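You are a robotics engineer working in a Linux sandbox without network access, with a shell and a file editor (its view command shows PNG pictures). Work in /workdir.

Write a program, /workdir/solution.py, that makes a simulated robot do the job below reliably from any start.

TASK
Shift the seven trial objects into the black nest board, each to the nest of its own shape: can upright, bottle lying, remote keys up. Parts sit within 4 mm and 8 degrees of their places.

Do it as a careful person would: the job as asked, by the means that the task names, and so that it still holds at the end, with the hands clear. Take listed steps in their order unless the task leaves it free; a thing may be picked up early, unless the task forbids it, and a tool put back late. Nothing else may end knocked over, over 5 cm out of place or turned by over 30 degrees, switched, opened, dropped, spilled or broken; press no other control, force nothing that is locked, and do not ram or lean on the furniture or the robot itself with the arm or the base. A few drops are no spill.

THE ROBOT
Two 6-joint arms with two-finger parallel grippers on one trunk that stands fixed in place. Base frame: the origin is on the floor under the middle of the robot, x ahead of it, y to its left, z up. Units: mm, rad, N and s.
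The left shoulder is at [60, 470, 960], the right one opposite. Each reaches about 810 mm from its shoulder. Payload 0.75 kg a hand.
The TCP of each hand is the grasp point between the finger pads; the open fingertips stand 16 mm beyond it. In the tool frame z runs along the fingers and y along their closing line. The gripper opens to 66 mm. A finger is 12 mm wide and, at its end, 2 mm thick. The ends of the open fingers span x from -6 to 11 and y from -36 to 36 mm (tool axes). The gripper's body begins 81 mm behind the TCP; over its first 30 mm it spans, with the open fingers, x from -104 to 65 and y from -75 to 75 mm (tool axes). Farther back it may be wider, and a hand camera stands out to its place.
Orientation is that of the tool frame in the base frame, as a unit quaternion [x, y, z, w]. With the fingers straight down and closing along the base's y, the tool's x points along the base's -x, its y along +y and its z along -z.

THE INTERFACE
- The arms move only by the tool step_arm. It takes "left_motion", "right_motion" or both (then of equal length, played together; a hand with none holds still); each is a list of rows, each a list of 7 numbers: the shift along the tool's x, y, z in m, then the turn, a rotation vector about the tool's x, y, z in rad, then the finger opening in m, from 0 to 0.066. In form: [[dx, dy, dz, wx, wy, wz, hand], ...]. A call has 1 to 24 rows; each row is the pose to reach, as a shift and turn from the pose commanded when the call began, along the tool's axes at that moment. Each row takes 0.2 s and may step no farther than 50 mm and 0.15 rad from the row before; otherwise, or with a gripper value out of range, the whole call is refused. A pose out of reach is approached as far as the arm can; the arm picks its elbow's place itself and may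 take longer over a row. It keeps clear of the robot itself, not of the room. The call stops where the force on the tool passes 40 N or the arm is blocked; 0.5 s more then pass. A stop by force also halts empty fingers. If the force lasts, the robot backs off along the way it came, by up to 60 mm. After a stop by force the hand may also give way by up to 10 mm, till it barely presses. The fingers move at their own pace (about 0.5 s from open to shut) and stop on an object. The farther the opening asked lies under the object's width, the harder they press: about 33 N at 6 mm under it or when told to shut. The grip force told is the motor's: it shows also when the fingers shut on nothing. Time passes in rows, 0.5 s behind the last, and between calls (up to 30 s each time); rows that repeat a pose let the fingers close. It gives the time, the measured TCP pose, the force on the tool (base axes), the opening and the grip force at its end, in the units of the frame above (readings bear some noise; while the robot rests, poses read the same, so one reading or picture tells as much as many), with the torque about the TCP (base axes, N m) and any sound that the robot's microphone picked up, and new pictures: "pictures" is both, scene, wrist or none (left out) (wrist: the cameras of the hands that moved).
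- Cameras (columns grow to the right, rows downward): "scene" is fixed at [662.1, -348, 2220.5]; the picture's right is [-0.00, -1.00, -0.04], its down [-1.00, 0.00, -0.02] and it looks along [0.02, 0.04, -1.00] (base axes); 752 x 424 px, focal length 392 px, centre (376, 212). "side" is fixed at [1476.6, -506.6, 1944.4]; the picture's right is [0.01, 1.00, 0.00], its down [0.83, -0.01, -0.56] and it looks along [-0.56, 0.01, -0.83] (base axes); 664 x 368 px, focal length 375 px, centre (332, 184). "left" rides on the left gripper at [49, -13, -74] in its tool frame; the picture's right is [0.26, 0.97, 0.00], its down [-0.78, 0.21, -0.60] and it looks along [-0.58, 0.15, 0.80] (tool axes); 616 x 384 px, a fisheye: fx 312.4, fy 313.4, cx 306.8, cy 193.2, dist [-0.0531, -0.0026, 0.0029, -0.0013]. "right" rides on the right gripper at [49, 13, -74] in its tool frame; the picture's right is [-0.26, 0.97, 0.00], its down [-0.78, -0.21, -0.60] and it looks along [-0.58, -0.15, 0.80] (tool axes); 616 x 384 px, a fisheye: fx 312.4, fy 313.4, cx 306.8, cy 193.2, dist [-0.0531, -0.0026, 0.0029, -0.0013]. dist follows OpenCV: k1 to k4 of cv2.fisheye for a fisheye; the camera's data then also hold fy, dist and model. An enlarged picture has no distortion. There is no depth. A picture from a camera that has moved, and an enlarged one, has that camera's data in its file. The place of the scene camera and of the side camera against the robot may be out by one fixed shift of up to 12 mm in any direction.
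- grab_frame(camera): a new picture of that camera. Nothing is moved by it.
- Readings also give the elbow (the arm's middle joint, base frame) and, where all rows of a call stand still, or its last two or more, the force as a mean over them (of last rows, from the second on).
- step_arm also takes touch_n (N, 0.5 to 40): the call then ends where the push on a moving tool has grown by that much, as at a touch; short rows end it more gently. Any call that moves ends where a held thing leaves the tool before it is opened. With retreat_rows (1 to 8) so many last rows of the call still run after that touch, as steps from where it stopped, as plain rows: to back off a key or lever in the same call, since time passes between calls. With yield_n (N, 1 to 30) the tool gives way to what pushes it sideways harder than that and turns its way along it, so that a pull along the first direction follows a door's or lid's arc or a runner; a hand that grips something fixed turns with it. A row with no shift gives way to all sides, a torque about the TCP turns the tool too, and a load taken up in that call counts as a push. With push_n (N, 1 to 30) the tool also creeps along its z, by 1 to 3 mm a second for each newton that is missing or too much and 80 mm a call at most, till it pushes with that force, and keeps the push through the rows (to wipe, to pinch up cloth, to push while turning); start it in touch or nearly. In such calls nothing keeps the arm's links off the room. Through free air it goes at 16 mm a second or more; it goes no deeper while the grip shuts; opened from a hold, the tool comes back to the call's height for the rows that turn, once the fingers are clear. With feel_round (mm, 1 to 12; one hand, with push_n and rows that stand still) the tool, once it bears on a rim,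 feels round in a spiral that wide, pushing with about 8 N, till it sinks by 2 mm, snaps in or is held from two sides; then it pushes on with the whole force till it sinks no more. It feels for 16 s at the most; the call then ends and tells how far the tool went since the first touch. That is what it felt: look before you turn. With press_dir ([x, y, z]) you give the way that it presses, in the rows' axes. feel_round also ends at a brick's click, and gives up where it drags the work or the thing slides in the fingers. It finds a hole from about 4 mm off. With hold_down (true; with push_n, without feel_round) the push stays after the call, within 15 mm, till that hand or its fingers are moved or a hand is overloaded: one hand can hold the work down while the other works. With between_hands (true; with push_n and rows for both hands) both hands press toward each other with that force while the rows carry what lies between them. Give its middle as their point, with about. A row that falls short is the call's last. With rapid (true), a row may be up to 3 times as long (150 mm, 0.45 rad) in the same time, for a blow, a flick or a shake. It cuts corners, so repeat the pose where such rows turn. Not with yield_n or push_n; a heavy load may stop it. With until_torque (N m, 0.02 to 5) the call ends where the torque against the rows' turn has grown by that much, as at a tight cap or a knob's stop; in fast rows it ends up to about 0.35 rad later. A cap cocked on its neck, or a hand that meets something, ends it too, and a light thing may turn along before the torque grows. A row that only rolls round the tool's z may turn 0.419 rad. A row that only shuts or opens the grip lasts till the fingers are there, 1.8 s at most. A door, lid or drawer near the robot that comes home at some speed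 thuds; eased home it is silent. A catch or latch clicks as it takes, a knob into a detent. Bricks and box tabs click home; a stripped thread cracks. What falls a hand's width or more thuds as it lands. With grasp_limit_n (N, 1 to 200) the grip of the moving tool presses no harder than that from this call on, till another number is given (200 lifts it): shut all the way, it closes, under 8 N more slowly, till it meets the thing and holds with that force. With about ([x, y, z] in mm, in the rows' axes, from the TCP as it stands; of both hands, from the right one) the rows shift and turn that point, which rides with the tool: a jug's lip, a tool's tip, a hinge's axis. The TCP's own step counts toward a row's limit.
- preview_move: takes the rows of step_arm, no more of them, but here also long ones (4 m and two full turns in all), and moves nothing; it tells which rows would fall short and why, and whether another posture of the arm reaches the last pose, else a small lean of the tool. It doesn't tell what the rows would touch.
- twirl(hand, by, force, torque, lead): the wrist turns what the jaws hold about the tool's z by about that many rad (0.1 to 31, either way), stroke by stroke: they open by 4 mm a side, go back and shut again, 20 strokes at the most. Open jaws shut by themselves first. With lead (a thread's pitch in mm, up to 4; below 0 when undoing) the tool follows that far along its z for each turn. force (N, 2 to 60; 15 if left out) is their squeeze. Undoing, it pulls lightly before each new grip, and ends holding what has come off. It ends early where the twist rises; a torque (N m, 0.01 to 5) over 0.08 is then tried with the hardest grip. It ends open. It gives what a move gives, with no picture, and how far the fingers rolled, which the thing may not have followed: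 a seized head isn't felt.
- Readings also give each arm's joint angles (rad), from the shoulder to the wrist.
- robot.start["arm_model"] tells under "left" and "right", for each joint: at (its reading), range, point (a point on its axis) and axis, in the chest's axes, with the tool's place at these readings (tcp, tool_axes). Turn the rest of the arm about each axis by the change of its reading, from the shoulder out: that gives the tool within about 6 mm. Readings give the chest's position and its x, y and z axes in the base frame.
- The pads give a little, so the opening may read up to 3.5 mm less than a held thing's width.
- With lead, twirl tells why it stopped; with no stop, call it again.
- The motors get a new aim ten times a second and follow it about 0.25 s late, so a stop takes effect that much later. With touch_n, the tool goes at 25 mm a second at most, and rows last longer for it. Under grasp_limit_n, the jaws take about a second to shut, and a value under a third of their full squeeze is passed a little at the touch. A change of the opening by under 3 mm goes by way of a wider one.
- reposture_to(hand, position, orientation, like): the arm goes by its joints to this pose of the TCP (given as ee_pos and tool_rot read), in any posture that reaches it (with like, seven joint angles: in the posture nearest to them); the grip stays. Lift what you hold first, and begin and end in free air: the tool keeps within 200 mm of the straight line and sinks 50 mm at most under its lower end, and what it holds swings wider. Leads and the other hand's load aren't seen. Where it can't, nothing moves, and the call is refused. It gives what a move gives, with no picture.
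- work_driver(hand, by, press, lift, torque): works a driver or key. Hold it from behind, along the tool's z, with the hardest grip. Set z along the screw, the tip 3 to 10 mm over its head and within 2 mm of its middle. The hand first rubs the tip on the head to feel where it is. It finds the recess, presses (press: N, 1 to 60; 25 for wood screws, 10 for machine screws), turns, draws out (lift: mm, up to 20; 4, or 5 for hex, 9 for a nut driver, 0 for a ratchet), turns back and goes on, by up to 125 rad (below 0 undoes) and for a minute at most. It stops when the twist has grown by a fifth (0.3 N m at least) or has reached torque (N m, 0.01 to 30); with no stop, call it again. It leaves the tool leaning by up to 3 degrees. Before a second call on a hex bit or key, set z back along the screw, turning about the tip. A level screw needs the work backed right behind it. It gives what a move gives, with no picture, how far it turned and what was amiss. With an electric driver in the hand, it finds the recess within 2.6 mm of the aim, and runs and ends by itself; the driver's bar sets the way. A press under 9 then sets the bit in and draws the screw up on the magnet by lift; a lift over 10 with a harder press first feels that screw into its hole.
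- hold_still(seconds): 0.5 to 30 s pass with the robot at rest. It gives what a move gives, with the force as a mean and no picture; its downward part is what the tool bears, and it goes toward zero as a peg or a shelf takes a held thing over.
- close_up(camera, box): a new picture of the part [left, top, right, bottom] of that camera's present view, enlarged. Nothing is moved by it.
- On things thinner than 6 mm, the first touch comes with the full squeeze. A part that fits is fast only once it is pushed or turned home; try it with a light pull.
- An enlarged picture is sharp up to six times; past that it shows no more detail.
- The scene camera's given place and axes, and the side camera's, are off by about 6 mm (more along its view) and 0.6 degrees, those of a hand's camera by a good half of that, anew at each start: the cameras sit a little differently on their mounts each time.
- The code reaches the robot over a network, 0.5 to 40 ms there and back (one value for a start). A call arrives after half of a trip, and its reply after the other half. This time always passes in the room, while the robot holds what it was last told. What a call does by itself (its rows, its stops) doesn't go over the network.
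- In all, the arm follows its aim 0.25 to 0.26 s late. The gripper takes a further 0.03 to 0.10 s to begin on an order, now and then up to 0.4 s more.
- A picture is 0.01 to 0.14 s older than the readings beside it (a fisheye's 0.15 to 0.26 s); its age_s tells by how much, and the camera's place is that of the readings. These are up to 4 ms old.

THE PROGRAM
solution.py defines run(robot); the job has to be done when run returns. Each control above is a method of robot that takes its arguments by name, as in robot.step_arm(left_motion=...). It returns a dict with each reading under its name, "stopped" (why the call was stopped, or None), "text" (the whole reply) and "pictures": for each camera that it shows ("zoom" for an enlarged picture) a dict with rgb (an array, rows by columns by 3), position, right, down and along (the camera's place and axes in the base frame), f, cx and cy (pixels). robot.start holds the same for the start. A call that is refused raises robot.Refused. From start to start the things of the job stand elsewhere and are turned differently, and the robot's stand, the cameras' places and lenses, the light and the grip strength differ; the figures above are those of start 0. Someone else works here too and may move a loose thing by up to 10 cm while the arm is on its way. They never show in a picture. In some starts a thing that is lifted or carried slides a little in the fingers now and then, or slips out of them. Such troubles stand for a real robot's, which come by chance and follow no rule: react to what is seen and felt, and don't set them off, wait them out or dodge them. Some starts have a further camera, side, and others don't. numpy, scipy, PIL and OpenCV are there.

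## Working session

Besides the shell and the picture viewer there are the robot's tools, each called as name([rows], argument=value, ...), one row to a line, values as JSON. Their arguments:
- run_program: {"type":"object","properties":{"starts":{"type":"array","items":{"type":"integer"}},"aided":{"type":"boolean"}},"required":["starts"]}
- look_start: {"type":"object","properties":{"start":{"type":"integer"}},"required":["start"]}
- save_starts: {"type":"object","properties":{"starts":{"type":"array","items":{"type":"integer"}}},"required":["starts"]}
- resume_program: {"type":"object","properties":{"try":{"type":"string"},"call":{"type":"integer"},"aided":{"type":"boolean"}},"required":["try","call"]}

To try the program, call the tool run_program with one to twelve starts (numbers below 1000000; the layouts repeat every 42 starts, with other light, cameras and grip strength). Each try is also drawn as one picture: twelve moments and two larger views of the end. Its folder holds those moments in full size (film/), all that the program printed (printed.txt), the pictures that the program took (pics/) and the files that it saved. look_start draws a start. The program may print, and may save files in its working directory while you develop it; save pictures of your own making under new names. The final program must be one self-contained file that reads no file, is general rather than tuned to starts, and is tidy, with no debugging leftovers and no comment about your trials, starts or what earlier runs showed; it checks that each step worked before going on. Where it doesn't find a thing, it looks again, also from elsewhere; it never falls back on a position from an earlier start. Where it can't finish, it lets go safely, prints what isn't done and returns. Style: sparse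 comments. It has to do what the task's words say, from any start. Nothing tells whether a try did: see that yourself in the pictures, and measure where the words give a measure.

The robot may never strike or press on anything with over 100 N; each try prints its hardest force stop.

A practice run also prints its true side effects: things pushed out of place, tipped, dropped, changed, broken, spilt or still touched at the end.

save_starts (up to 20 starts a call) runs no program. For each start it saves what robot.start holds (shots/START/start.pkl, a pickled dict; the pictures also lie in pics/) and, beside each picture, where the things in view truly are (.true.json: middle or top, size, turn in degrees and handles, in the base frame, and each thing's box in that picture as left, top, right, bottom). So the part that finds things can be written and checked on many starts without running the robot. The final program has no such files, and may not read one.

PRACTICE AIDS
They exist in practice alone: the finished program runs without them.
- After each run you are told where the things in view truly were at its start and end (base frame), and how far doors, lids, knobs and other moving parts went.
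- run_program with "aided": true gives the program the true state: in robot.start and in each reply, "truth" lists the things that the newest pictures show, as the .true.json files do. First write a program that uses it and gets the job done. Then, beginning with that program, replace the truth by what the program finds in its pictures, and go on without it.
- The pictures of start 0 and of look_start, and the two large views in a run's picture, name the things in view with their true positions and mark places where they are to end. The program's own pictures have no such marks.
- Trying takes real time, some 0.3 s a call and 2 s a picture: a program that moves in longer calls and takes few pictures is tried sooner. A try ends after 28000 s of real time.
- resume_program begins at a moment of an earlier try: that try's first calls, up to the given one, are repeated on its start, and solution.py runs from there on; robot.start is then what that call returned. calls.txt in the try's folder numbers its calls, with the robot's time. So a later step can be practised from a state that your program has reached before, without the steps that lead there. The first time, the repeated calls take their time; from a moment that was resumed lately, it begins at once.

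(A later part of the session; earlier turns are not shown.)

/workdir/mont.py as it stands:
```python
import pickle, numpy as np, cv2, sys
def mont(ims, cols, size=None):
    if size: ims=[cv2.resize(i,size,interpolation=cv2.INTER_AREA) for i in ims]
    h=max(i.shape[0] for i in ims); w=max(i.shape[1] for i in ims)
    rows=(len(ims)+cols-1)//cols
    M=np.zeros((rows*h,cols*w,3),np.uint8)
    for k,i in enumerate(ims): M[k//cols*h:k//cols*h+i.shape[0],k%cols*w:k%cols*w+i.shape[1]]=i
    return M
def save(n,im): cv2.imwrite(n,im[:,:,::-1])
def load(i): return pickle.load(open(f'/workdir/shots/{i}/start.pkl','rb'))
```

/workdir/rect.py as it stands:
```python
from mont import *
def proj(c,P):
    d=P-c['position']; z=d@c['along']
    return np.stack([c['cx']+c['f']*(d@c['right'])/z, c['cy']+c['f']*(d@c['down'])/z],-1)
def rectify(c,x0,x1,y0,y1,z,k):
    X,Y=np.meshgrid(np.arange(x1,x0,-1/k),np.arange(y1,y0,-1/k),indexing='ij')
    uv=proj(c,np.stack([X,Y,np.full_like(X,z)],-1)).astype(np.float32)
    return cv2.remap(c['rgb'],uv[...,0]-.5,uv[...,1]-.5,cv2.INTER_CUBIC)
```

run_program(starts=[1,4,7,18,30,9,37,38], aided=true)

```text
start 1: the program ran to its end; ended at 67 s after 40 calls; force stops 0; side effects: none; picture: runs/007_start1/film.png
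truly, at the start (base frame, mm): mini can middle [328.0, 164.0, 794.0], turned 79.0 degrees; mini bottle middle [351.0, 257.0, 768.0], turned -176.0 degrees; mini remote middle [514.0, 222.0, 759.0], turned -54.0 degrees; wooden cube middle [399.0, 66.0, 767.0], turned 45.0 degrees; three-sided prism middle [419.0, 161.0, 768.0], turned -95.0 degrees; six-sided prism middle [275.0, 39.0, 771.0], turned 78.0 degrees; oval block middle [484.0, 88.0, 765.0], turned 95.0 degrees; wooden peg middle [543.0, -20.0, 793.0], turned -90.0 degrees; turntable run button middle [638.0, 45.0, 790.0], slid to -0.0 (shut 0.0, open 2.0); peg board middle [545.0, -80.0, 764.0], turned -88.0 degrees; wooden peg middle [610.0, -78.0, 785.0], turned -90.0 degrees; wooden peg middle [617.0, -138.0, 785.0], turned -90.0 degrees; turntable platter middle [780.0, 125.0, 796.0], turned to 0.0 degrees (shut 0.0, open 360.0)
truly, at the end (base frame, mm): mini can middle [328.0, 164.0, 794.0], turned 79.0 degrees; mini bottle middle [351.0, 257.0, 768.0], turned -176.0 degrees; mini remote middle [514.0, 222.0, 759.0], turned -54.0 degrees; wooden cube middle [399.0, 66.0, 767.0], turned 45.0 degrees; three-sided prism middle [419.0, 161.0, 768.0], turned -95.0 degrees; six-sided prism middle [275.0, 39.0, 771.0], turned 78.0 degrees; oval block middle [484.0, 88.0, 765.0], turned 95.0 degrees; tennis ball middle [545.0, -314.0, 787.0], turned -100.0 degrees
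truly, parts that move: turntable run button slides from 0 (shut) to 2 (open) mm: -0 at the start, -0 to -0 on the way, -0 at the end; turntable platter turns from 0 (shut) to 360 (open) degrees: 0 at the start, 0 to 0 on the way, 0 at the end
289] [-2.7  2.2 -1.1] [ 7.  5. -4. -0.  1.  8.] [[-3, -11, -9, -5, -4, -5], [-6, 23, 12, 6, 5, 0]]
right [390.82472694 -40.2287939  886.16796441] [-3.3  3.4  3.1] [ 9. -2. -8. -2.  6.  4.] [[-3, -12, -9, -5, -2, -3], [-3, 23, 9, 5, 5, 0]]
right [399.89170253 -66.7446367  860.81910924] [-3.3  2.  -2.4] [ 7.  5.  1. -0. -1.  5.] [[-3, -12, -8, -5, -2, -3], [0, 25, 9, 5, 4, 2]]
right [396.87028493 -34.75861793 887.53356991] [0.8 0.7 0.3] [-3.  3. -8.  4.  2. -7.] [[-4, -11, -8, -5, -1, -6], [0, 25, 5, 7, 4, 2]]
right [ 330. -445.  950.] [-0.4  1.2  1.6] [ -6.  -8.   3.  17.  -1. -13.] [[-4, -11, -7, -5, -1, -6], [-2, 22, 5, 14, 4, -3]]
right [ 380. -445.  860.] [-2.6  1.7 -3.2] [  2.   3.  10.   9. -11. -12.] [[-4, -9, -7, -5, -1, -6], [-2, 22, 9, 14, 0, -8]]
right [ 377.87681358 -443.03203621  856.57988748] [-0.1  2.9  0. ] [-0.  0.  0. 17. -2. -6.] [[-4, -9, -7, -5, -1, -6], [-2, 22, 9, 14, 0, -8]]
right [ 378.11413734 -440.03690461  856.58316402] [-0.9  2.3  0. ] [-0.  0.  2. 12. -0. -5.] [[-4, -9, -7, -5, -1, -6], [-2, 22, 9, 14, 0, -8]]
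right [ 250. -560. 1000.] [-2.  -0.6 -1.2] [-19.  -3.   5.  12.  -1. -17.] [[-4, -9, -5, -5, -2, -6], [-9, 21, 9, 18, 0, -15]]
left [335.31630708 113.21447933 995.66317437] [ 0.2  0.2 -0.2] [  4.   5.  -6. -10.   9.   5.] [[-2, -10, -9, -6, -3, -5], [0, 21, 9, 2, 4, 2]]
left [335.31630708 113.21447933 935.66317437] [-1.1 -0.4 -0.3] [ 4.  1. -1. -4.  3.  9.] [[-2, -10, -9, -6, -3, -1], [0, 21, 9, 2, 5, 2]]
left [345.5191269   42.2919446  936.89597436] [-0.1 -0.6 -1.3] [ 3.  1.  5. -8. -6.  1.] [[-2, -9, -9, -9, -3, -1], [1, 21, 11, 2, 3, 2]]
left [392.12538243 139.12521512 922.51635064] [-1.5  0.4 -1.7] [ 4.  3.  3. -7.  4.  4.] [[-2, -9, -8, -9, -3, 1], [3, 22, 11, -1, 5, 2]]
left [362.60566435 183.83215943 911.26848732] [ 0.7 -1.3  1.1] [ 1.  0. -5.  1. -2.  5.] [[-2, -9, -8, -9, -3, 1], [3, 22, 9, -1, 5, 4]]
left [300. 215. 950.] [ 0.1 -1.2  2.1] [ 1. -6.  1.  2. -6. -2.] [[-2, -9, -7, -8, -3, 0], [3, 20, 9, -1, 2, 4]]
left [370. 245. 900.] [ 1.  -1.2  1.6] [ 1. -0. -7.  0.  4.  2.] [[-2, -9, -7, -8, -2, 0], [4, 20, 6, -1, 2, 5]]
left [370.96739101 243.74338501 901.89381756] [ 0.5 -0.2 -0.3] [-1. -0.  0. -0. -3.  0.] [[-2, -9, -7, -8, -2, 0], [4, 20, 6, -1, 2, 5]]
left [371.66458353 243.69766214 901.79359612] [ 0.1 -0.3 -0.1] [ 0.  0.  0.  0. -2.  0.] [[-2, -9, -7, -8, -2, 0], [4, 20, 6, -1, 2, 5]]
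left [ 250.  560. 1000.] [-0.7 -2.3 -0.7] [-14. -12.  10.  23.  -8. -19.] [[-2, -9, -3, 1, -5, 0], [-2, 15, 6, -1, 2, -3]]

start 4: the program ran to its end; ended at 145 s after 105 calls; force stops 0; side effects: none; picture: runs/007_start4/film.png
truly, at the start (base frame, mm): mini can middle [331.0, 3.0, 794.0], turned -3.0 degrees; mini bottle middle [414.0, 100.0, 768.0], turned -170.0 degrees; mini remote middle [552.0, 54.0, 759.0], turned -94.0 degrees; wooden cube middle [509.0, -58.0, 767.0], turned -163.0 degrees; three-sided prism middle [410.0, -19.0, 768.0], turned -87.0 degrees; six-sided prism middle [417.0, -84.0, 771.0], turned -102.0 degrees; oval block middle [615.0, 91.0, 765.0], turned -34.0 degrees; wooden peg middle [593.0, -170.0, 793.0], turned -90.0 degrees; peg board middle [595.0, -230.0, 764.0], turned -88.0 degrees; wooden peg middle [660.0, -228.0, 785.0], turned -90.0 degrees
truly, at the end (base frame, mm): mini can middle [331.0, 3.0, 794.0], turned -3.0 degrees; mini bottle middle [414.0, 100.0, 768.0], turned -170.0 degrees; mini remote middle [552.0, 54.0, 759.0], turned -94.0 degrees; wooden cube middle [509.0, -58.0, 767.0], turned -163.0 degrees; three-sided prism middle [410.0, -19.0, 768.0], turned -87.0 degrees; six-sided prism middle [417.0, -84.0, 771.0], turned -102.0 degrees; oval block middle [615.0, 91.0, 765.0], turned -34.0 degrees
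truly, parts that move: turntable run button slides from 0 (shut) to 2 (open) mm: -0 at the start, -0 to -0 on the way, -0 at the end; turntable platter turns from 0 (shut) to 360 (open) degrees: 0 at the start, 0 to 0 on the way, 0 at the end
] [[-6, -2, -10, -2, 5, -3], [1, 32, -8, 4, 7, 4]]
left [410.38872032  26.09420187 906.8251021 ] [-1.  -1.1 -3.4] [ 4. 12. -9. -1.  4.  3.] [[-4, -2, -13, -2, 5, -3], [1, 32, -8, 4, 8, 5]]
left [410.38872032  26.09420187 898.8251021 ] [-1.   0.5 -4.4] [ 2.  3.  7. -2. -5. -6.] [[-4, -2, -11, -2, 5, -3], [1, 32, -8, 4, 6, 5]]
left [412.38872032  26.09420187 898.8251021 ] [-1.2 -0.2  1.1] [ 2. -2.  2. -2.  2.  0.] [[-4, -2, -11, -2, 6, -3], [1, 32, -8, 4, 6, 5]]
left [410.38872032  28.09420187 898.8251021 ] [ 0.2 -1.  -2.3] [  2.  14. -19.  -2.  12.   0.] [[-4, -2, -11, -2, 6, -3], [1, 32, -8, 4, 6, 5]]
left [463.42349038  -9.81263909 916.17424427] [-1.2  0.6  0.1] [ 3. -3.  5. -5.  3.  2.] [[-4, -3, -11, -4, 6, -2], [2, 32, -6, 4, 7, 5]]
left [434.9147684   73.03869581 920.47453879] [ 1.1 -0.6 -2.5] [-1.  6. -1.  1. -6. -7.] [[-4, -3, -11, -4, 3, -5], [2, 34, -6, 4, 7, 5]]
left [480.25192142  55.65404041 913.89093681] [ 0.4 -1.7  0.7] [  0.   8. -16.   4.   5.   2.] [[-4, 0, -11, -3, 3, -5], [2, 34, -12, 4, 9, 6]]
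left [507.78521949 104.24466703 953.24358539] [ 1.4 -0.3 -0.9] [ -3.  10. -16.   3.   8.  -1.] [[-4, 0, -18, -1, 3, -6], [1, 38, -12, 4, 12, 6]]
left [507.78521949 104.24466703 945.24358539] [-0.1 -0.5 -0.8] [ 0.  2. -2.  3.  2. -1.] [[-4, 0, -18, -1, 3, -6], [1, 38, -12, 4, 13, 6]]
left [509.78521949 104.24466703 945.24358539] [-1.9  0.4  0.5] [ 2. -2.  1. -0.  8. -3.] [[-4, 0, -18, -1, 6, -6], [1, 38, -11, 4, 13, 6]]
left [507.78521949 106.24466703 945.24358539] [-1.8 -0.1 -0.3] [  2.  -7.  15.  -1. -10.   1.] [[-4, 0, -12, -1, 6, -6], [1, 36, -11, 4, 9, 6]]
left [390.37940938 111.94735665 911.14443792] [ 0.2 -0.8  0.6] [  1.  -5.   6.  -0. -12.   6.] [[-4, 0, -10, -1, 1, -3], [1, 34, -11, 4, 9, 6]]
left [482.44503529  99.04265344 942.30975707] [-0.8  1.3  0.6] [ 0. -7. 10. -2. -3.  1.] [[-4, -3, -10, -1, 0, -3], [1, 34, -7, 3, 9, 6]]
left [300.  65. 950.] [ 0.8 -0.3  1. ] [ 1. -3.  2. -5. -5. -2.] [[-3, -3, -9, -3, 0, -4], [1, 32, -7, 3, 7, 6]]
left [420.  95. 900.] [-1.9  0.9  0.3] [ 0. -9. 18.  4. -7. -5.] [[-3, -6, -9, -2, -2, -4], [1, 32, 0, 3, 7, 4]]
left [417.77239305  95.90589248 899.9139795 ] [ 0.1 -0.   1.1] [ 0. -0. -4.  2.  4. -0.] [[-3, -6, -9, -2, -2, -4], [1, 32, 0, 3, 7, 4]]
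left [417.57538451  95.53623782 901.11013244] [0.4 0.5 0.1] [ 0. -0.  0. -2. -0.  0.] [[-3, -6, -9, -2, -2, -4], [1, 32, 0, 3, 7, 4]]
left [ 250.  560. 1000.] [-1.7  0.1 -0.4] [-22. -12.  10.  17.  -8. -29.] [[-3, -6, -5, -2, -2, -4], [-8, 28, 0, 10, 4, -7]]

start 7: the program ran to its end; ended at 155 s after 107 calls; force stops 0; side effects: none; picture: runs/007_start7/film.png
truly, at the start (base frame, mm): mini can middle [409.0, 100.0, 794.0], turned 23.0 degrees; mini bottle middle [401.0, 206.0, 768.0], turned -163.0 degrees; mini remote middle [530.0, 195.0, 759.0], turned -174.0 degrees; wooden cube middle [545.0, 63.0, 767.0], turned 177.0 degrees; three-sided prism middle [492.0, 101.0, 768.0], turned -87.0 degrees; six-sided prism middle [412.0, 5.0, 771.0], turned 96.0 degrees; oval block middle [586.0, 126.0, 765.0], turned -71.0 degrees; wooden peg middle [593.0, -70.0, 793.0], turned -90.0 degrees; peg board middle [595.0, -130.0, 764.0], turned -88.0 degrees; turntable run button middle [688.0, -5.0, 790.0], slid to -0.0 (shut 0.0, open 2.0)
truly, at the end (base frame, mm): mini can middle [409.0, 100.0, 794.0], turned 23.0 degrees; mini bottle middle [401.0, 206.0, 768.0], turned -163.0 degrees; mini remote middle [530.0, 195.0, 759.0], turned -174.0 degrees; wooden cube middle [545.0, 63.0, 767.0], turned 177.0 degrees; three-sided prism middle [492.0, 101.0, 768.0], turned -87.0 degrees; six-sided prism middle [412.0, 5.0, 771.0], turned 96.0 degrees; oval block middle [586.0, 126.0, 765.0], turned -71.0 degrees
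truly, parts that move: turntable run button slides from 0 (shut) to 2 (open) mm: -0 at the start, -0 to -0 on the way, -0 at the end; turntable platter turns from 0 (shut) to 360 (open) degrees: 0 at the start, 0 to 0 on the way, 0 at the end
. -3. -3.] [[-1, -6, -7, -6, 0, -2], [3, 31, 0, -4, 6, 4]]
left [446.95187445 118.3093115  941.06705695] [ 0.5  0.4 -1. ] [ 1.  4. -3. -5.  1.  3.] [[-1, -5, -7, -8, 1, -1], [3, 31, -1, -4, 6, 4]]
left [446.95187445 118.3093115  933.06705695] [ 0.7 -0.8 -0.5] [ 1.  3. -3.  1. -3.  3.] [[-1, -5, -8, -8, 1, -1], [3, 31, -1, -4, 5, 4]]
left [448.95187445 118.3093115  933.06705695] [ 0.1 -0.9 -0.3] [ 1.  4. -5.  1.  1.  3.] [[-1, -3, -8, -8, 1, -1], [3, 31, -3, -4, 5, 4]]
left [446.95187445 120.3093115  933.06705695] [-0.2 -1.  -3.2] [ 0. 10. -4.  1.  2.  2.] [[-1, -3, -10, -8, 1, -1], [3, 35, -3, -4, 5, 4]]
left [477.84905202 184.90376823 936.50121921] [ 1.2 -0.2  0.7] [ -2.   5. -10.   5.   5.  -5.] [[-1, -3, -14, -8, 1, -3], [3, 37, -3, -2, 7, 4]]
left [437.24814617 -20.2000673  949.56321933] [ 0.8  2.9 -1.7] [-2.  1.  1. -6.  9. -0.] [[-2, -3, -14, -8, 1, -3], [3, 37, -3, -4, 11, 3]]
left [395.42039748 155.27448559 908.6072297 ] [ 1.1 -0.3  1.4] [-0. -3. -0.  0. -3.  2.] [[-2, -3, -14, -8, 0, -2], [3, 36, -3, -4, 11, 3]]
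left [387.86795038 143.53915139 938.72735864] [-1.1  0.5 -1.8] [ 0.  0.  7.  1. -4.  3.] [[-1, -3, -14, -8, -2, -1], [3, 36, 0, -4, 11, 3]]
left [387.86795038 143.53915139 930.72735864] [ 0.8 -0.5  1.3] [ -2.  -7.   5.   1. -10.   1.] [[-1, -3, -12, -8, -2, -1], [3, 36, 0, -4, 7, 3]]
left [389.86795038 143.53915139 930.72735864] [-0.6  0.6  0.7] [ 0. -5.  8.  1. -3. -2.] [[-1, -3, -12, -8, -3, -1], [3, 36, 0, -4, 7, 3]]
left [387.86795038 145.53915139 930.72735864] [ 0.3  0.4 -0.2] [-2. -4.  6. -1. -7. -0.] [[-1, -3, -9, -8, -3, -1], [3, 36, 0, -4, 4, 3]]
left [486.62983092  64.52030333 942.9702221 ] [-1.1  1.1 -0.5] [ 0.  0.  1.  1.  7. -7.] [[-1, -3, -9, -8, 0, -4], [3, 36, 0, -4, 4, 3]]
left [380.56526581 145.93449095 914.96950457] [-0.5 -0.4  1.4] [ 2. -3.  2. -0. -0.  8.] [[-1, -3, -9, -8, 0, -4], [3, 35, 0, -4, 4, 6]]
left [300. 165. 950.] [-1.3  0.2  3.9] [  7. -13.   4.  -7.  -0.  10.] [[1, -3, -7, -11, 0, 1], [3, 30, 0, -4, 4, 6]]
left [420. 195. 900.] [-0.6 -0.5  0.6] [ 1. -8.  8.  1. -9. -0.] [[1, -6, -7, -11, -3, 1], [4, 30, 3, -3, 4, 6]]
left [419.51802246 194.5076561  901.36353043] [-0.4 -0.5 -0.3] [ 0.  2. -0.  4.  1. -1.] [[1, -6, -7, -11, -3, 1], [4, 30, 3, -3, 4, 6]]
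left [418.77993021 194.08220655 900.47674628] [ 0.  -0.8  0.9] [ 0. -2. -2.  3. -0.  0.] [[1, -6, -7, -11, -3, 1], [4, 30, 3, -3, 4, 6]]
left [ 250.  560. 1000.] [-0.8 -3.6  1.4] [-12. -24.  12.  26.  -8. -17.] [[1, -6, -2, -1, -3, 1], [-1, 20, 3, -3, 1, 0]]

start 18: the program ran to its end; ended at 61 s after 38 calls; force stops 0; side effects: none; picture: runs/007_start18/film.png
truly, at the start (base frame, mm): mini can middle [351.0, 20.0, 794.0], turned -25.0 degrees; mini bottle middle [401.0, 110.0, 768.0], turned 179.0 degrees; mini remote middle [542.0, 49.0, 759.0], turned -171.0 degrees; wooden cube middle [498.0, -81.0, 767.0], turned -152.0 degrees; three-sided prism middle [448.0, 18.0, 768.0], turned -78.0 degrees; six-sided prism middle [420.0, -72.0, 771.0], turned 147.0 degrees; oval block middle [567.0, -33.0, 765.0], turned -179.0 degrees; wooden peg middle [593.0, -170.0, 793.0], turned -90.0 degrees; peg board middle [595.0, -230.0, 764.0], turned -88.0 degrees
truly, at the end (base frame, mm): mini can middle [351.0, 20.0, 794.0], turned -25.0 degrees; mini bottle middle [401.0, 110.0, 768.0], turned 179.0 degrees; mini remote middle [542.0, 49.0, 759.0], turned -171.0 degrees; wooden cube middle [498.0, -81.0, 767.0], turned -152.0 degrees; three-sided prism middle [448.0, 18.0, 768.0], turned -78.0 degrees; six-sided prism middle [420.0, -72.0, 771.0], turned 147.0 degrees; oval block middle [567.0, -33.0, 765.0], turned -179.0 degrees
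truly, parts that move: turntable run button slides from 0 (shut) to 2 (open) mm: -0 at the start, -0 to -0 on the way, -0 at the end; turntable platter turns from 0 (shut) to 360 (open) degrees: 0 at the start, 0 to 0 on the way, 0 at the end
 -0.8] [-0.  1.  3. -2. -5.  4.] [[-4, -11, -6, -6, -6, -6], [-2, 23, 9, 7, 3, -2]]
right [ 479.00135562 -227.31885468  917.66180761] [-0.9  2.7 -1.1] [ 3.  5. -5.  9.  3.  2.] [[-4, -11, -6, -2, -6, -6], [-1, 25, 7, 7, 5, -2]]
right [ 451.00478342 -202.04568026  868.10621021] [-1.1  0.3 -0.4] [-0. -1.  1.  7.  1. -7.] [[-4, -11, -6, -2, -6, -9], [-1, 25, 7, 10, 5, -2]]
right [ 457.46179158 -245.40254594  915.2885333 ] [-1.2  1.6 -1. ] [ 0.  5. -6. 10.  7. -1.] [[-4, -11, -6, 2, -3, -9], [0, 25, 4, 10, 5, -2]]
right [ 330. -595.  950.] [-1.1  1.7 -1.7] [ -6.  -4.  11.  17.  -7. -11.] [[-4, -11, -1, 8, -6, -9], [-3, 23, 4, 10, 5, -6]]
right [ 380. -595.  860.] [-1.2  3.1 -4. ] [-0. 10.  5. 14. -2. -9.] [[-4, -7, -1, 8, -6, -13], [-3, 23, 6, 15, 4, -6]]
right [ 378.38825659 -591.89264016  855.56537631] [1.  1.4 0.2] [-0.  0. -1.  9. -0. -2.] [[-4, -7, -1, 8, -6, -13], [-3, 23, 6, 15, 4, -6]]
right [ 379.23440003 -590.49356417  855.70983475] [0.7 1.6 0.1] [-0.  0.  0.  9.  0. -2.] [[-4, -7, -1, 8, -6, -13], [-3, 23, 6, 15, 4, -6]]
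right [ 250. -560. 1000.] [-1.4  0.3  1.1] [-12. -12.   5.  10.  -1. -12.] [[-4, -7, 1, 12, -6, -13], [-8, 19, 6, 15, 4, -11]]
left [375.02525198  -2.68934938 987.73810581] [-1.6 -1.7  0.7] [  4.   6. -13.  -1.   7.   4.] [[-3, -10, -5, -6, -3, -5], [-2, 21, 6, 6, 2, 0]]
left [375.02525198  -2.68934938 927.73810581] [-0.9 -0.9 -8.8] [  4.  20. -11.  -6.   6.   5.] [[-3, -10, -9, -6, -3, -5], [-2, 29, 6, 6, 5, 2]]
left [422.9231221    8.58691764 942.49393071] [ 1.3 -0.2  0.4] [ -1.   9. -22.  -1.  10.  -5.] [[-3, -6, -9, -6, 1, -7], [-2, 29, -3, 6, 5, 2]]
left [430.08626146  57.0401431  916.6580573 ] [-2.5 -0.6 -2.5] [2. 4. 2. 5. 2. 2.] [[-3, -6, -8, -5, 1, -7], [-1, 30, -3, 6, 6, 3]]
left [415.02324919 111.89792118 959.81850829] [-0.   0.8 -0.9] [-0.  1.  2.  0. -1.  4.] [[-3, -6, -8, -5, 1, -5], [-1, 31, -2, 6, 6, 3]]
left [300.  65. 950.] [ 0.3 -0.7  0.3] [ 1.  1. -2. -2. -2.  8.] [[-2, -6, -9, -5, 0, -5], [-1, 31, -2, 6, 6, 6]]
left [420.  95. 900.] [-1.8 -0.5 -0.3] [ 0. -5. 11.  9. -5. -3.] [[-2, -8, -9, -2, -2, -5], [-1, 31, 2, 6, 6, 5]]
left [417.72764174  94.51479487 899.76369213] [0.3 0.2 0.3] [ 1. -0. -2. -2.  3.  1.] [[-2, -8, -9, -2, -2, -5], [-1, 31, 2, 6, 6, 5]]
left [417.54740617  94.52996117 900.39091668] [ 0.2 -0.  -0.2] [ 0. -0.  0. -0. -1.  0.] [[-2, -8, -9, -2, -2, -5], [-1, 31, 2, 6, 6, 5]]
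left [ 250.  560. 1000.] [-2.1 -1.2 -0.1] [-15. -13.  10.  16.  -4. -29.] [[-2, -8, -5, -2, -2, -5], [-7, 26, 2, 6, 4, -7]]

start 30: the program crashed; ended at 51 s after 31 calls; force stops 0; side effects: none; picture: runs/007_start30/film.png
truly, at the start (base frame, mm): mini can middle [329.0, -56.0, 794.0], turned 124.0 degrees; mini bottle middle [409.0, 36.0, 768.0], turned -164.0 degrees; mini remote middle [558.0, 11.0, 759.0], turned 56.0 degrees; wooden cube middle [483.0, -99.0, 767.0], turned 66.0 degrees; three-sided prism middle [406.0, -75.0, 768.0], turned -58.0 degrees; six-sided prism middle [415.0, -144.0, 771.0], turned -165.0 degrees; oval block middle [564.0, -116.0, 765.0], turned 86.0 degrees; wooden peg middle [593.0, -220.0, 793.0], turned -90.0 degrees; peg board middle [595.0, -280.0, 764.0], turned -88.0 degrees; wooden peg middle [660.0, -278.0, 785.0], turned -90.0 degrees; wooden peg middle [667.0, -338.0, 785.0], turned -90.0 degrees; turntable run button middle [688.0, -155.0, 790.0], slid to -0.0 (shut 0.0, open 2.0); tennis ball middle [587.0, -509.0, 787.0], turned -86.0 degrees
truly, at the end (base frame, mm): mini can middle [329.0, -56.0, 794.0], turned 124.0 degrees; mini bottle middle [409.0, 36.0, 768.0], turned -164.0 degrees; mini remote middle [558.0, 11.0, 759.0], turned 56.0 degrees; wooden cube middle [483.0, -99.0, 767.0], turned 66.0 degrees; three-sided prism middle [406.0, -75.0, 768.0], turned -58.0 degrees; six-sided prism middle [415.0, -144.0, 771.0], turned -165.0 degrees; oval block middle [564.0, -116.0, 765.0], turned 86.0 degrees; tennis ball middle [587.0, -509.0, 787.0], turned -86.0 degrees; wooden peg middle [593.0, -220.0, 793.0], turned -90.0 degrees; small grey tray middle [587.0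, -509.0, 761.0], turned -86.0 degrees
truly, parts that move: turntable run button slides from 0 (shut) to 2 (open) mm: -0 at the start, -0 to -0 on the way, -0 at the end; turntable platter turns from 0 (shut) to 360 (open) degrees: 0 at the start, 0 to 0 on the way, 0 at the end
.3 -0.6  4.5] [  3.  -2. -12.  -6.   9.   8.] [[-3, -13, -9, -6, -6, -2], [-9, 24, 6, 3, 9, -11]]
left [373.38700424  35.12572034 920.48413752] [-3.1 -3.6  0.8] [  9.  -3.   4.   0. -10.  13.] [[-3, -14, -7, -6, -6, -2], [-9, 24, 6, 3, 4, -11]]
left [371.88260368  35.79411567 908.05694158] [-3.7 -2.7  0.3] [ 8.  3. -6.  3.  9.  5.] [[-3, -13, -7, -6, -2, 0], [-9, 24, 4, 3, 4, -11]]
left [418.25208059  22.6973086  906.07473359] [-2.2  0.7  0.2] [ 4. -3.  5. -3.  5.  2.] [[-1, -14, -7, -6, 0, 1], [-9, 24, 5, 2, 4, -11]]
left [394.81533238  64.77265481 915.32787878] [-4.8 -5.2 -1.9] [12.  1.  2.  5. -7.  8.] [[-1, -14, -7, -4, -3, 1], [-5, 24, 6, 2, 4, -8]]
left [300.  15. 950.] [ 1.8  1.3 -0.5] [-3. -2.  5. -2. -3.  9.] [[-3, -14, -5, -4, -3, 1], [-5, 23, 6, 1, 3, -4]]
solution.py:15: RuntimeWarning: invalid value encountered in arccos
  a=np.arccos((UPPER**2+d*d-FORE**2)/(2*UPPER*d)); b=np.arccos((FORE**2+d*d-UPPER**2)/(2*FORE*d))
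  r = _umath_linalg.det(a, signature=signature)
Traceback (most recent call last):
  File "solution.py", line 83, in run
    else: a.go([300,B[1]+330,950],grip_rot(-30)); a.go([B[0]-10,B[1]+360,900],grip_rot(-45,10))
                                                  ~~~~^^^^^^^^^^^^^^^^^^^^^^^^^^^^^^^^^^^^^^^^^
  File "solution.py", line 40, in go
    m=int(max(1,np.ceil(np.linalg.norm(pa-pb)/45),np.ceil(Rot.from_matrix(Ra.T@Rb).magnitude()/0.14)))
                                                          ~~~~~~~~~~~~~~~^^^^^^^^^
  File "scipy/spatial/transform/_rotation.pyx", line 1159, in scipy.spatial.transform._rotation.Rotation.from_matrix
numpy.linalg.LinAlgError: SVD did not converge

start 9: the program crashed; ended at 144 s after 102 calls; force stops 0; side effects: none; picture: runs/007_start9/film.png
truly, at the start (base frame, mm): mini can middle [486.0, -136.0, 794.0], turned -170.0 degrees; mini bottle middle [465.0, -38.0, 768.0], turned -177.0 degrees; mini remote middle [555.0, 35.0, 759.0], turned -172.0 degrees; wooden cube middle [393.0, -108.0, 767.0], turned -133.0 degrees; three-sided prism middle [547.0, 102.0, 768.0], turned 72.0 degrees; six-sided prism middle [324.0, -135.0, 771.0], turned 80.0 degrees; oval block middle [559.0, -119.0, 765.0], turned -150.0 degrees; wooden peg middle [593.0, -220.0, 793.0], turned -90.0 degrees; peg board middle [595.0, -280.0, 764.0], turned -88.0 degrees; wooden peg middle [660.0, -278.0, 785.0], turned -90.0 degrees; wooden peg middle [667.0, -338.0, 785.0], turned -90.0 degrees; turntable run button middle [688.0, -155.0, 790.0], slid to -0.0 (shut 0.0, open 2.0); tennis ball middle [617.0, -462.0, 787.0], turned -60.0 degrees; small grey tray middle [617.0, -462.0, 761.0], turned -60.0 degrees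; letter block middle [755.0, -295.0, 767.0], turned -78.0 degrees
truly, at the end (base frame, mm): mini can middle [486.0, -136.0, 794.0], turned -170.0 degrees; mini bottle middle [465.0, -38.0, 768.0], turned -177.0 degrees; mini remote middle [555.0, 35.0, 759.0], turned -172.0 degrees; wooden cube middle [393.0, -108.0, 767.0], turned -133.0 degrees; three-sided prism middle [547.0, 102.0, 768.0], turned 72.0 degrees; six-sided prism middle [324.0, -135.0, 771.0], turned 80.0 degrees; oval block middle [559.0, -119.0, 765.0], turned -150.0 degrees; wooden peg middle [593.0, -220.0, 793.0], turned -90.0 degrees; tennis ball middle [617.0, -462.0, 787.0], turned -60.0 degrees
truly, parts that move: turntable run button slides from 0 (shut) to 2 (open) mm: -0 at the start, -0 to -0 on the way, -0 at the end; turntable platter turns from 0 (shut) to 360 (open) degrees: 0 at the start, 0 to 0 on the way, 0 at the end
8272876 950.05704458] [-0.6  0.7 -2.4] [-0.  2.  4.  0.  1. -1.] [[-4, -8, -15, 0, 1, -3], [0, 34, 2, 6, 4, 3]]
left [452.27599109  53.88272876 950.05704458] [-0.6  0.1  0.2] [ 0. -5. 10. -0. -7.  1.] [[-4, -8, -15, 0, 1, -3], [0, 34, 6, 6, 4, 3]]
left [450.27599109  55.88272876 950.05704458] [-1.4  1.  -2.4] [ 0.  0.  9. -0.  1. -7.] [[-4, -8, -11, 0, 1, -3], [0, 34, 6, 6, 4, 0]]
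left [441.49176955  53.42597118 937.82330073] [ 0.6 -0.5  2.6] [ 0.  0. -9.  1.  4. -5.] [[-4, -8, -11, 0, 3, -5], [0, 34, 2, 6, 4, 0]]
left [397.3191427  -77.97673342 918.11648202] [-1.  -1.2  2.3] [ 3.  2. -9. -6.  7.  6.] [[-3, -8, -11, -2, 3, -5], [0, 34, -1, 6, 7, 3]]
left [300.  15. 950.] [-1.1 -2.2  1. ] [  6.  -4.   4.  -2. -12.   7.] [[-1, -8, -9, -3, -2, -2], [0, 33, -1, 6, 7, 3]]
solution.py:15: RuntimeWarning: invalid value encountered in arccos
  a=np.arccos((UPPER**2+d*d-FORE**2)/(2*UPPER*d)); b=np.arccos((FORE**2+d*d-UPPER**2)/(2*FORE*d))
  r = _umath_linalg.det(a, signature=signature)
Traceback (most recent call last):
  File "solution.py", line 83, in run
    else: a.go([300,B[1]+330,950],grip_rot(-30)); a.go([B[0]-10,B[1]+360,900],grip_rot(-45,10))
                                                  ~~~~^^^^^^^^^^^^^^^^^^^^^^^^^^^^^^^^^^^^^^^^^
  File "solution.py", line 40, in go
    m=int(max(1,np.ceil(np.linalg.norm(pa-pb)/45),np.ceil(Rot.from_matrix(Ra.T@Rb).magnitude()/0.14)))
                                                          ~~~~~~~~~~~~~~~^^^^^^^^^
  File "scipy/spatial/transform/_rotation.pyx", line 1159, in scipy.spatial.transform._rotation.Rotation.from_matrix
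numpy.linalg.LinAlgError: SVD did not converge

start 37: the program crashed; ended at 41 s after 23 calls; force stops 0; side effects: none; picture: runs/007_start37/film.png
truly, at the start (base frame, mm): mini can middle [272.0, 109.0, 794.0], turned 5.0 degrees; mini bottle middle [308.0, 202.0, 768.0], turned -168.0 degrees; mini remote middle [442.0, 144.0, 759.0], turned 54.0 degrees; wooden cube middle [367.0, 14.0, 767.0], turned -61.0 degrees; three-sided prism middle [337.0, 116.0, 768.0], turned 87.0 degrees; six-sided prism middle [292.0, 10.0, 771.0], turned 35.0 degrees; oval block middle [490.0, 14.0, 765.0], turned -30.0 degrees; wooden peg middle [493.0, -70.0, 793.0], turned -90.0 degrees; peg board middle [495.0, -130.0, 764.0], turned -88.0 degrees; wooden peg middle [560.0, -128.0, 785.0], turned -90.0 degrees; wooden peg middle [567.0, -188.0, 785.0], turned -90.0 degrees; turntable run button middle [588.0, -5.0, 790.0], slid to -0.0 (shut 0.0, open 2.0); tennis ball middle [521.0, -354.0, 787.0], turned -122.0 degrees; small grey tray middle [521.0, -354.0, 761.0], turned -122.0 degrees; letter block middle [655.0, -145.0, 767.0], turned -78.0 degrees; letter block middle [690.0, -200.0, 767.0], turned -55.0 degrees
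truly, at the end (base frame, mm): mini can middle [272.0, 109.0, 794.0], turned 5.0 degrees; mini bottle middle [308.0, 202.0, 768.0], turned -168.0 degrees; mini remote middle [442.0, 144.0, 759.0], turned 54.0 degrees; wooden cube middle [367.0, 14.0, 767.0], turned -61.0 degrees; three-sided prism middle [337.0, 116.0, 768.0], turned 87.0 degrees; six-sided prism middle [292.0, 10.0, 771.0], turned 35.0 degrees; oval block middle [490.0, 14.0, 765.0], turned -30.0 degrees; tennis ball middle [521.0, -354.0, 787.0], turned -122.0 degrees; small grey tray middle [521.0, -354.0, 761.0], turned -122.0 degrees
truly, parts that move: turntable run button slides from 0 (shut) to 2 (open) mm: -0 at the start, -0 to -0 on the way, -0 at the end
 -1.3] [ 6.  2.  3.  2. -1.  5.] [[-4, -15, -5, -6, -7, -4], [-1, 22, 9, 6, 4, -1]]
right [ 352.65460444 -240.82296457  863.89541544] [ 0.4  1.2 -0.1] [  2.  -1.   3.   3. -10.  -6.] [[-4, -15, -4, -6, -7, -4], [-1, 22, 9, 8, 0, -3]]
right [ 330. -495.  950.] [-2.6  1.7  0. ] [ -6.  -9.  10.  16.  -3. -21.] [[-4, -15, 1, -6, -8, -12], [-3, 18, 9, 14, 0, -3]]
right [ 380. -495.  860.] [-1.6  2.3 -3.7] [-2.  8.  3. 14. -2. -5.] [[-4, -12, 1, -6, -8, -14], [-3, 18, 11, 20, -1, -3]]
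right [ 378.54086494 -492.97465621  856.65733639] [0.3 3.1 0. ] [ 2.  0.  0. 12. -0. -4.] [[-4, -12, 1, -6, -8, -14], [-3, 18, 11, 20, -1, -3]]
right [ 378.74190102 -490.22985884  856.66723457] [ 0.4  2.6 -0.1] [ 2.  0. -1. 12. -0. -3.] [[-4, -12, 1, -6, -8, -14], [-3, 18, 11, 20, -1, -3]]
right [ 250. -560. 1000.] [-1.  -2.2  1.4] [-17.   1.  -5.   7.   5. -21.] [[-4, -12, -1, -6, -6, -14], [-9, 19, 11, 22, -1, -11]]
solution.py:15: RuntimeWarning: invalid value encountered in arccos
  a=np.arccos((UPPER**2+d*d-FORE**2)/(2*UPPER*d)); b=np.arccos((FORE**2+d*d-UPPER**2)/(2*FORE*d))
  r = _umath_linalg.det(a, signature=signature)
Traceback (most recent call last):
  File "solution.py", line 78, in run
    if k==0: a.go(p+[0,0,60],R)
             ~~~~^^^^^^^^^^^^^^
  File "solution.py", line 40, in go
    m=int(max(1,np.ceil(np.linalg.norm(pa-pb)/45),np.ceil(Rot.from_matrix(Ra.T@Rb).magnitude()/0.14)))
                                                          ~~~~~~~~~~~~~~~^^^^^^^^^
  File "scipy/spatial/transform/_rotation.pyx", line 1159, in scipy.spatial.transform._rotation.Rotation.from_matrix
numpy.linalg.LinAlgError: SVD did not converge

start 38: the program ran to its end; ended at 71 s after 41 calls; force stops 0; side effects: none; picture: runs/007_start38/film.png
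truly, at the start (base frame, mm): mini can middle [410.0, 99.0, 794.0], turned -41.0 degrees; mini bottle middle [436.0, 236.0, 768.0], turned -178.0 degrees; mini remote middle [598.0, 253.0, 759.0], turned -161.0 degrees; wooden cube middle [520.0, 88.0, 767.0], turned -65.0 degrees; three-sided prism middle [540.0, 174.0, 768.0], turned -147.0 degrees; six-sided prism middle [612.0, 164.0, 771.0], turned -178.0 degrees; oval block middle [588.0, 79.0, 765.0], turned -134.0 degrees; wooden peg middle [643.0, -20.0, 793.0], turned -90.0 degrees; peg board middle [645.0, -80.0, 764.0], turned -88.0 degrees; wooden peg middle [710.0, -78.0, 785.0], turned -90.0 degrees; wooden peg middle [717.0, -138.0, 785.0], turned -90.0 degrees; tennis ball middle [667.0, -270.0, 787.0], turned -86.0 degrees; small grey tray middle [667.0, -270.0, 761.0], turned -86.0 degrees; turntable run button middle [738.0, 45.0, 790.0], slid to -0.0 (shut 0.0, open 2.0)
truly, at the end (base frame, mm): mini can middle [410.0, 99.0, 794.0], turned -41.0 degrees; mini bottle middle [436.0, 236.0, 768.0], turned -178.0 degrees; mini remote middle [598.0, 253.0, 759.0], turned -161.0 degrees; wooden cube middle [520.0, 88.0, 767.0], turned -65.0 degrees; three-sided prism middle [540.0, 174.0, 768.0], turned -147.0 degrees; six-sided prism middle [612.0, 164.0, 771.0], turned -178.0 degrees; oval block middle [588.0, 79.0, 765.0], turned -134.0 degrees
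truly, parts that move: turntable run button slides from 0 (shut) to 2 (open) mm: -0 at the start, -0 to -0 on the way, -0 at the end; turntable platter turns from 0 (shut) to 360 (open) degrees: 0 at the start, 0 to 0 on the way, 0 at the end
[ 1.  2. -3.  9.  7.  4.] [[-5, -14, -6, 2, -6, -5], [-6, 21, 14, 6, 6, -4]]
right [ 459.30758011 -115.39663065  861.29293917] [0.3 1.  1.8] [-0. -4.  0.  4. -3.  2.] [[-5, -15, -6, 2, -7, -4], [-6, 21, 14, 8, 6, -4]]
right [ 483.46808835 -139.14508098  908.67376883] [-1.9  3.  -4.1] [ 7. 10. -5. -1.  1.  6.] [[-5, -15, -8, 2, -7, -4], [-4, 25, 14, 8, 6, -2]]
right [ 483.65273155 -174.04168486  904.92318624] [-1.7  2.2 -1. ] [ 2.  3.  0.  8.  0. -7.] [[-5, -15, -8, 2, -7, -7], [-3, 26, 14, 11, 6, -2]]
right [ 330. -445.  950.] [-2.5  1.7  0.9] [ -1. -15.  12.  14.  -6.  -8.] [[-5, -15, -3, 2, -10, -7], [-3, 20, 14, 17, 6, -5]]
right [ 380. -445.  860.] [ 0.3  3.8 -1.2] [  7.  -1.   7.  10. -13.  -5.] [[-5, -15, -3, 2, -10, -7], [-1, 20, 16, 17, 1, -7]]
right [ 379.67731928 -441.1222618   858.3955194 ] [0.6 1.9 0.4] [ 0. -0. -2. 11. -0. -2.] [[-5, -15, -3, 2, -10, -7], [-1, 20, 16, 17, 1, -7]]
right [ 380.32828127 -439.14136842  858.84456785] [-0.1  1.1  0.2] [ 0.  0.  0.  7. -0. -4.] [[-5, -15, -3, 2, -10, -7], [-1, 20, 16, 17, 1, -7]]
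right [ 250. -560. 1000.] [-2.3  0.6 -0.2] [-14.  -3.   3.  12.   8. -14.] [[-5, -15, -2, 2, -6, -7], [-6, 19, 16, 21, 1, -12]]
left [453.90920903 124.02000656 988.29767111] [-0.8 -0.3 -0.9] [ 3.  4. -5. -2.  7.  2.] [[-3, -11, -10, -7, -3, -5], [3, 18, 9, 6, 7, 3]]
left [453.90920903 124.02000656 928.29767111] [ 0.3  1.  -2.7] [ 1.  0.  7. -7. -7.  2.] [[-3, -10, -7, -7, -3, -5], [3, 18, 9, 6, 4, 4]]
left [509.79961963 224.86780268 930.97387956] [ 0.2  1.5 -6.4] [  2.  14.  -2. -10.   1.   7.] [[-3, -10, -8, -7, -3, -2], [4, 24, 9, 2, 4, 4]]
left [455.81106352 264.11054181 938.27666049] [ 1.  -0.1 -0.4] [ 0.  2. -1.  1. -1. -2.] [[-3, -10, -8, -6, -3, -2], [4, 24, 9, 2, 4, 3]]
left [452.85871058  49.19591523 941.94547626] [ 1.3  1.3 -1.9] [ 0.  5. -4. -8.  2. -5.] [[-3, -8, -8, -6, -2, -4], [4, 24, 8, -1, 4, 3]]
left [300. 215. 950.] [ 1.2 -0.6  1.9] [ 1.  1. -8. -3.  5.  6.] [[-3, -8, -11, -7, -2, -4], [4, 25, 8, -1, 6, 6]]
left [470. 245. 900.] [0.  0.  2.1] [ 1. -2. -2.  1.  4.  2.] [[-3, -9, -11, -7, 0, -4], [5, 25, 7, -1, 6, 7]]
left [469.65091057 244.66905139 901.61921758] [-0.2  0.   1.2] [ 0.  0. -4.  1.  7.  0.] [[-3, -9, -11, -7, 0, -4], [5, 25, 7, -1, 6, 7]]
left [469.32202954 244.63668707 902.86758161] [ 0.3 -0.  -0.1] [ 0.  0.  0. -0. -2.  0.] [[-3, -9, -11, -7, 0, -4], [5, 25, 7, -1, 6, 7]]
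left [ 250.  560. 1000.] [-0.8 -2.7 -0.6] [ -8. -17.  14.  19. -11. -12.] [[-3, -9, -6, 0, 0, -4], [1, 18, 7, -1, 2, 2]]
```

```bash
cd /workdir; ls runs; head -30 runs/*_start4/printed.txt
```

```text
002_start1
005_start0
006_start0
007_start1
007_start18
007_start30
007_start37
007_start38
007_start4
007_start7
007_start9
right [ 250. -560. 1000.] [-2.2  2.  -0.8] [-15. -17.  14.  19.  -6. -24.] [[-4, -12, -5, -6, -6, -5], [-2, 21, 11, 6, 4, -4]]
left [ 250.  520. 1000.] [-2.5 -0.8 -1.9] [-19. -18.  18.  19. -10. -26.] [[-4, -12, -4, -6, -6, -5], [-3, 21, 11, 6, 2, -5]]
right [ 422.41175736 -139.09122324  930.95982136] [-0.3  3.4  1.6] [ 4. -1. -5.  9. -3.  7.] [[-3, -12, -5, -3, -6, -2], [-2, 21, 9, 6, 3, -4]]
right [ 422.41175736 -139.09122324  870.95982136] [-1.1  2.4  0.4] [ 4.  2. -5.  8.  5.  2.] [[-3, -11, -8, 1, -6, -2], [-2, 21, 9, 6, 5, -4]]
right [ 486.12335542 -372.56525804  863.09420383] [-3.3  2.5 -3.9] [4. 7. 4. 7. 3. 4.] [[-3, -11, -6, 1, -5, -2], [0, 24, 9, 9, 5, -2]]
right [ 426.71031262 -329.4310626   925.06063398] [-0.1 -2.4 -1. ] [ -6.   0.   4.   1.  -1. -15.] [[-5, -11, -4, 1, -5, -8], [0, 24, 9, 9, 5, -2]]
right [ 489.51582044 -339.28618554  869.08790024] [-0.1  2.3 -0.1] [ 2.  2. -3. 10. -1. -8.] [[-4, -11, -5, 1, -5, -11], [0, 24, 9, 13, 4, -2]]
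right [ 489.51582044 -339.28618554  861.08790024] [0.6 1.7 1.2] [ -2.  -1.  -3.  12.  -2. -13.] [[-4, -11, -5, 1, -5, -11], [0, 24, 9, 13, 3, -2]]
right [ 491.51582044 -339.28618554  861.08790024] [0.6 1.  1. ] [ 0.  1. -4.  2.  3.  5.] [[-4, -11, -5, 1, -5, -9], [0, 24, 9, 13, 3, -2]]
right [ 489.51582044 -337.28618554  861.08790024] [0.8 2.8 0.8] [ 5.  3. -8.  2.  4.  1.] [[-2, -11, -5, 1, -5, -9], [0, 24, 9, 13, 3, -2]]
right [ 407.32824088 -166.46868977  902.93979281] [0.8 3.1 1.2] [  4.  11. -21.  -1.  10.  12.] [[-1, -7, -5, 0, -1, -4], [0, 24, 1, 13, 3, -2]]
right [ 438.00668022 -226.14171867  928.96357204] [-0.1  0.9 -0.4] [ 1.  5. -5.  3.  5.  1.] [[-1, -7, -7, 1, -1, -4], [0, 26, 1, 13, 6, -2]]
right [ 390.97995509 -194.53348662  894.32213848] [ 1.6 -1.4  1.6] [-2. -4. -1. -7.  1. -3.] [[-2, -7, -8, 1, -1, -6], [0, 24, 1, 10, 6, -2]]
right [ 401.9543899  -306.80834664  914.14259335] [0.1 0.7 1.1] [ 3. -6.  2. -0. -5.  2.] [[-2, -7, -7, 1, -1, -6], [1, 22, 1, 10, 4, -1]]
right [ 401.9543899  -306.80834664  906.14259335] [-0.9 -0.4  2.5] [ -1. -10.   7.   5.  -2.  -2.] [[-2, -7, -4, 1, -1, -6], [1, 22, 1, 10, 3, -1]]
right [ 403.9543899  -306.80834664  906.14259335] [-2.5 -0.7  1. ] [-1. -7.  7.  5.  2. -1.] [[-2, -7, -4, 1, -1, -6], [1, 22, 1, 10, 3, -1]]
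right [ 401.9543899  -304.80834664  906.14259335] [-0.6 -1.7  0.9] [-4. -4.  4.  5.  1. -5.] [[-2, -7, -4, 1, -1, -6], [1, 22, 1, 10, 3, -1]]
right [ 414.3065056  -305.7757169   861.18561843] [-2.5  0.3  0.2] [ 0. -5.  8.  9.  2. -6.] [[-2, -9, -4, 5, -1, -8], [1, 22, 4, 10, 4, -1]]
right [ 412.46930531 -348.96604209  927.86547611] [ 0.1 -1.3 -0.8] [-4.  1.  0.  1.  0. -6.] [[-2, -9, -4, 5, -1, -8], [0, 23, 4, 10, 4, -3]]
right [ 488.24180752 -193.79345397  902.00134291] [ 0.4 -1.8  0.9] [-3. -2.  1. -1.  3.  5.] [[-3, -10, -4, 5, -1, -6], [0, 23, 5, 10, 5, -3]]
right [ 447.11090866 -294.19183906  887.31491381] [ 0.1  0.5 -1.5] [-1.  2.  4.  4. -7. -1.] [[-3, -10, -3, 7, -4, -6], [-1, 24, 5, 10, 5, -4]]
right [ 447.11090866 -294.19183906  879.31491381] [0.3 0.3 1.3] [-1. -2. -0.  4. -0. -1.] [[-3, -10, -3, 7, -4, -6], [-1, 24, 5, 10, 5, -4]]
right [ 449.11090866 -294.19183906  879.31491381] [-1.3  0.2  0.5] [-1. -1.  1.  4.  5.  1.] [[-3, -10, -3, 7, -4, -6], [-1, 24, 5, 10, 5, -4]]
right [ 447.11090866 -292.19183906  879.31491381] [ 0.5 -0.4  0.4] [-2.  2. -4.  1.  3.  0.] [[-3, -10, -3, 7, -4, -6], [-1, 24, 5, 10, 5, -4]]
right [ 418.76611884 -163.76491683  896.36601603] [ 0.5 -1.   0.8] [-2. -6.  7. -6. -9. -1.] [[-4, -10, -3, 7, -4, -7], [-1, 24, 8, 8, 1, -4]]
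right [ 432.30552121 -296.14056871  869.42569089] [0.1 0.8 1. ] [ 3. -2. -0. -1.  1.  4.] [[-4, -10, -3, 6, -3, -7], [1, 23, 8, 8, 1, -2]]
right [ 330. -595.  950.] [-1.2  0.2 -1.8] [ -9.  -2.   9.  14.  -8. -16.] [[-4, -10, 1, 12, -7, -13], [-3, 22, 8, 8, 1, -2]]
right [ 380. -595.  860.] [-0.7  2.7 -2.2] [ -3.   5.   4.  20.  -1. -11.] [[-5, -8, 1, 12, -7, -18], [-3, 22, 9, 16, 1, -2]]
right [ 379.00612217 -592.069469    857.469845  ] [ 1.1  0.6 -0.1] [ 2.  1. -2.  3.  0.  2.] [[-5, -8, 1, 12, -7, -18], [-3, 22, 9, 16, 1, -2]]
right [ 380.0278042  -591.14010643  857.52119155] [ 0.4  0.1 -0.1] [-0.  0. -0.  2.  0. -0.] [[-5, -8, 1, 12, -7, -18], [-3, 22, 9, 16, 1, -2]]
```

```bash
cd /workdir; df -h . | tail -1; python3 -c "
from rect import *
import glob
ims=[]
for f in sorted(glob.glob('runs/007_*/log.pkl')):
    L=pickle.load(open(f,'rb'))
    for t,c,r in L:
        if t=='scene': ims.append(r['pictures']['zoom']['rgb'])
    for tag in ('scene','right','left'):
        P=[r['pictures']['zoom']['rgb'] for t,c,r in L if t==tag or (t=='wrist' and c['h']==tag)]
        X=np.concatenate([p.reshape(-1,3) for p in P]).astype(np.float32)
        hsv=cv2.cvtColor(X[None]/255,cv2.COLOR_RGB2HSV)[0]
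        m=(hsv[:,1]<0.25)&(hsv[:,2]>0.6)&(hsv[:,2]<0.97); w=np.median(X[m]/X[m].mean(1,keepdims=True),0)
        s=''
        for n,(a,b) in dict(red=(-20,12),org=(12,30),yel=(38,60),grn=(90,160),cyn=(170,215),pur=(250,300)).items():
            h=(hsv[:,0]+20)%360-20; k=(h>a)&(h<b)&(hsv[:,1]>0.35)&(hsv[:,2]>0.2)
            if k.sum(): s+=' %s %d/%d/%d s%.2f'%(n,*np.percentile(h[k],[10,50,90]),np.median(hsv[k,1]))
        print(f[9:17],tag[0],w.round(2),s)
save('v/a.png',mont(ims,3))
"

```

```text
/dev/vda        252G  2.0G   80G   3% /
start1/l s [1.01 1.05 0.94]  red 3/5/9 s0.58 org 16/24/26 s0.69 yel 38/39/52 s0.41 grn 118/129/131 s0.45 cyn 191/198/199 s0.55 pur 262/265/267 s0.46
start1/l r [1.01 1.04 0.94]  red 4/7/9 s0.69 org 21/23/24 s0.70 yel 38/49/51 s0.58 grn 121/130/131 s0.45 cyn 197/198/200 s0.55 pur 262/265/268 s0.47
start1/l l [1.05 1.03 0.92]  red 3/5/10 s0.69 org 18/23/25 s0.70 yel 44/47/48 s0.69 grn 105/123/126 s0.39 cyn 188/194/197 s0.51 pur 270/273/276 s0.39
start18/ s [1.08 1.03 0.89]  red 4/5/9 s0.64 org 17/21/29 s0.66 yel 41/43/45 s0.71 grn 103/116/118 s0.41 cyn 190/197/198 s0.47 pur 276/278/283 s0.42
start18/ r [1.06 1.03 0.91]  red 4/5/7 s0.63 org 18/21/29 s0.67 yel 42/45/46 s0.70 grn 118/121/122 s0.38 cyn 197/198/200 s0.49 pur 272/273/274 s0.41
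start18/ l [1.08 1.03 0.88]  red 4/6/10 s0.69 org 15/22/24 s0.72 yel 41/44/47 s0.74 grn 99/116/118 s0.42 cyn 189/190/195 s0.49 pur 279/281/283 s0.38
start38/ s [1.03 1.04 0.93]  red 3/4/6 s0.59 org 20/22/25 s0.62 yel 38/48/48 s0.62 grn 108/125/128 s0.41 cyn 193/198/200 s0.52 pur 265/266/269 s0.42
start38/ r [1.03 1.04 0.93]  red 3/4/5 s0.63 org 21/22/23 s0.72 yel 38/47/48 s0.69 grn 126/127/129 s0.43 cyn 198/199/200 s0.51 pur 266/267/268 s0.45
start38/ l [1.03 1.05 0.92]  red 4/8/11 s0.67 org 14/23/24 s0.69 yel 39/49/49 s0.71 grn 112/125/127 s0.44 cyn 190/196/198 s0.54 pur 266/268/272 s0.44
start4/l s [1.01 1.04 0.95]  red 3/4/8 s0.58 org 17/23/25 s0.66 yel 38/39/50 s0.41 grn 122/129/132 s0.44 cyn 193/198/200 s0.56 pur 262/264/265 s0.46
start4/l r [0.99 1.04 0.97]  red 2/3/6 s0.53 org 21/23/25 s0.66 yel 39/49/53 s0.47 grn 129/134/136 s0.46 cyn 198/199/201 s0.56 pur 257/260/262 s0.46
start4/l l [1.   1.04 0.96]  red 2/7/10 s0.62 org 16/24/26 s0.64 yel 39/50/52 s0.59 grn 122/129/132 s0.39 cyn 190/194/200 s0.55 pur 262/263/265 s0.39
start7/l s [1.03 1.04 0.93]  red 4/6/9 s0.71 org 16/24/26 s0.74 yel 38/48/50 s0.64 grn 111/118/125 s0.47 cyn 189/197/199 s0.53 pur 268/271/274 s0.45
start7/l r [1.07 1.03 0.9 ]  red 4/5/7 s0.62 org 19/22/25 s0.74 yel 43/45/46 s0.72 grn 114/120/121 s0.40 cyn 196/197/198 s0.50 pur 273/274/277 s0.44
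start7/l l [1.06 1.04 0.91]  red 3/7/10 s0.66 org 19/23/24 s0.69 yel 43/47/48 s0.69 grn 105/121/123 s0.40 cyn 191/192/198 s0.51 pur 272/274/277 s0.39
```

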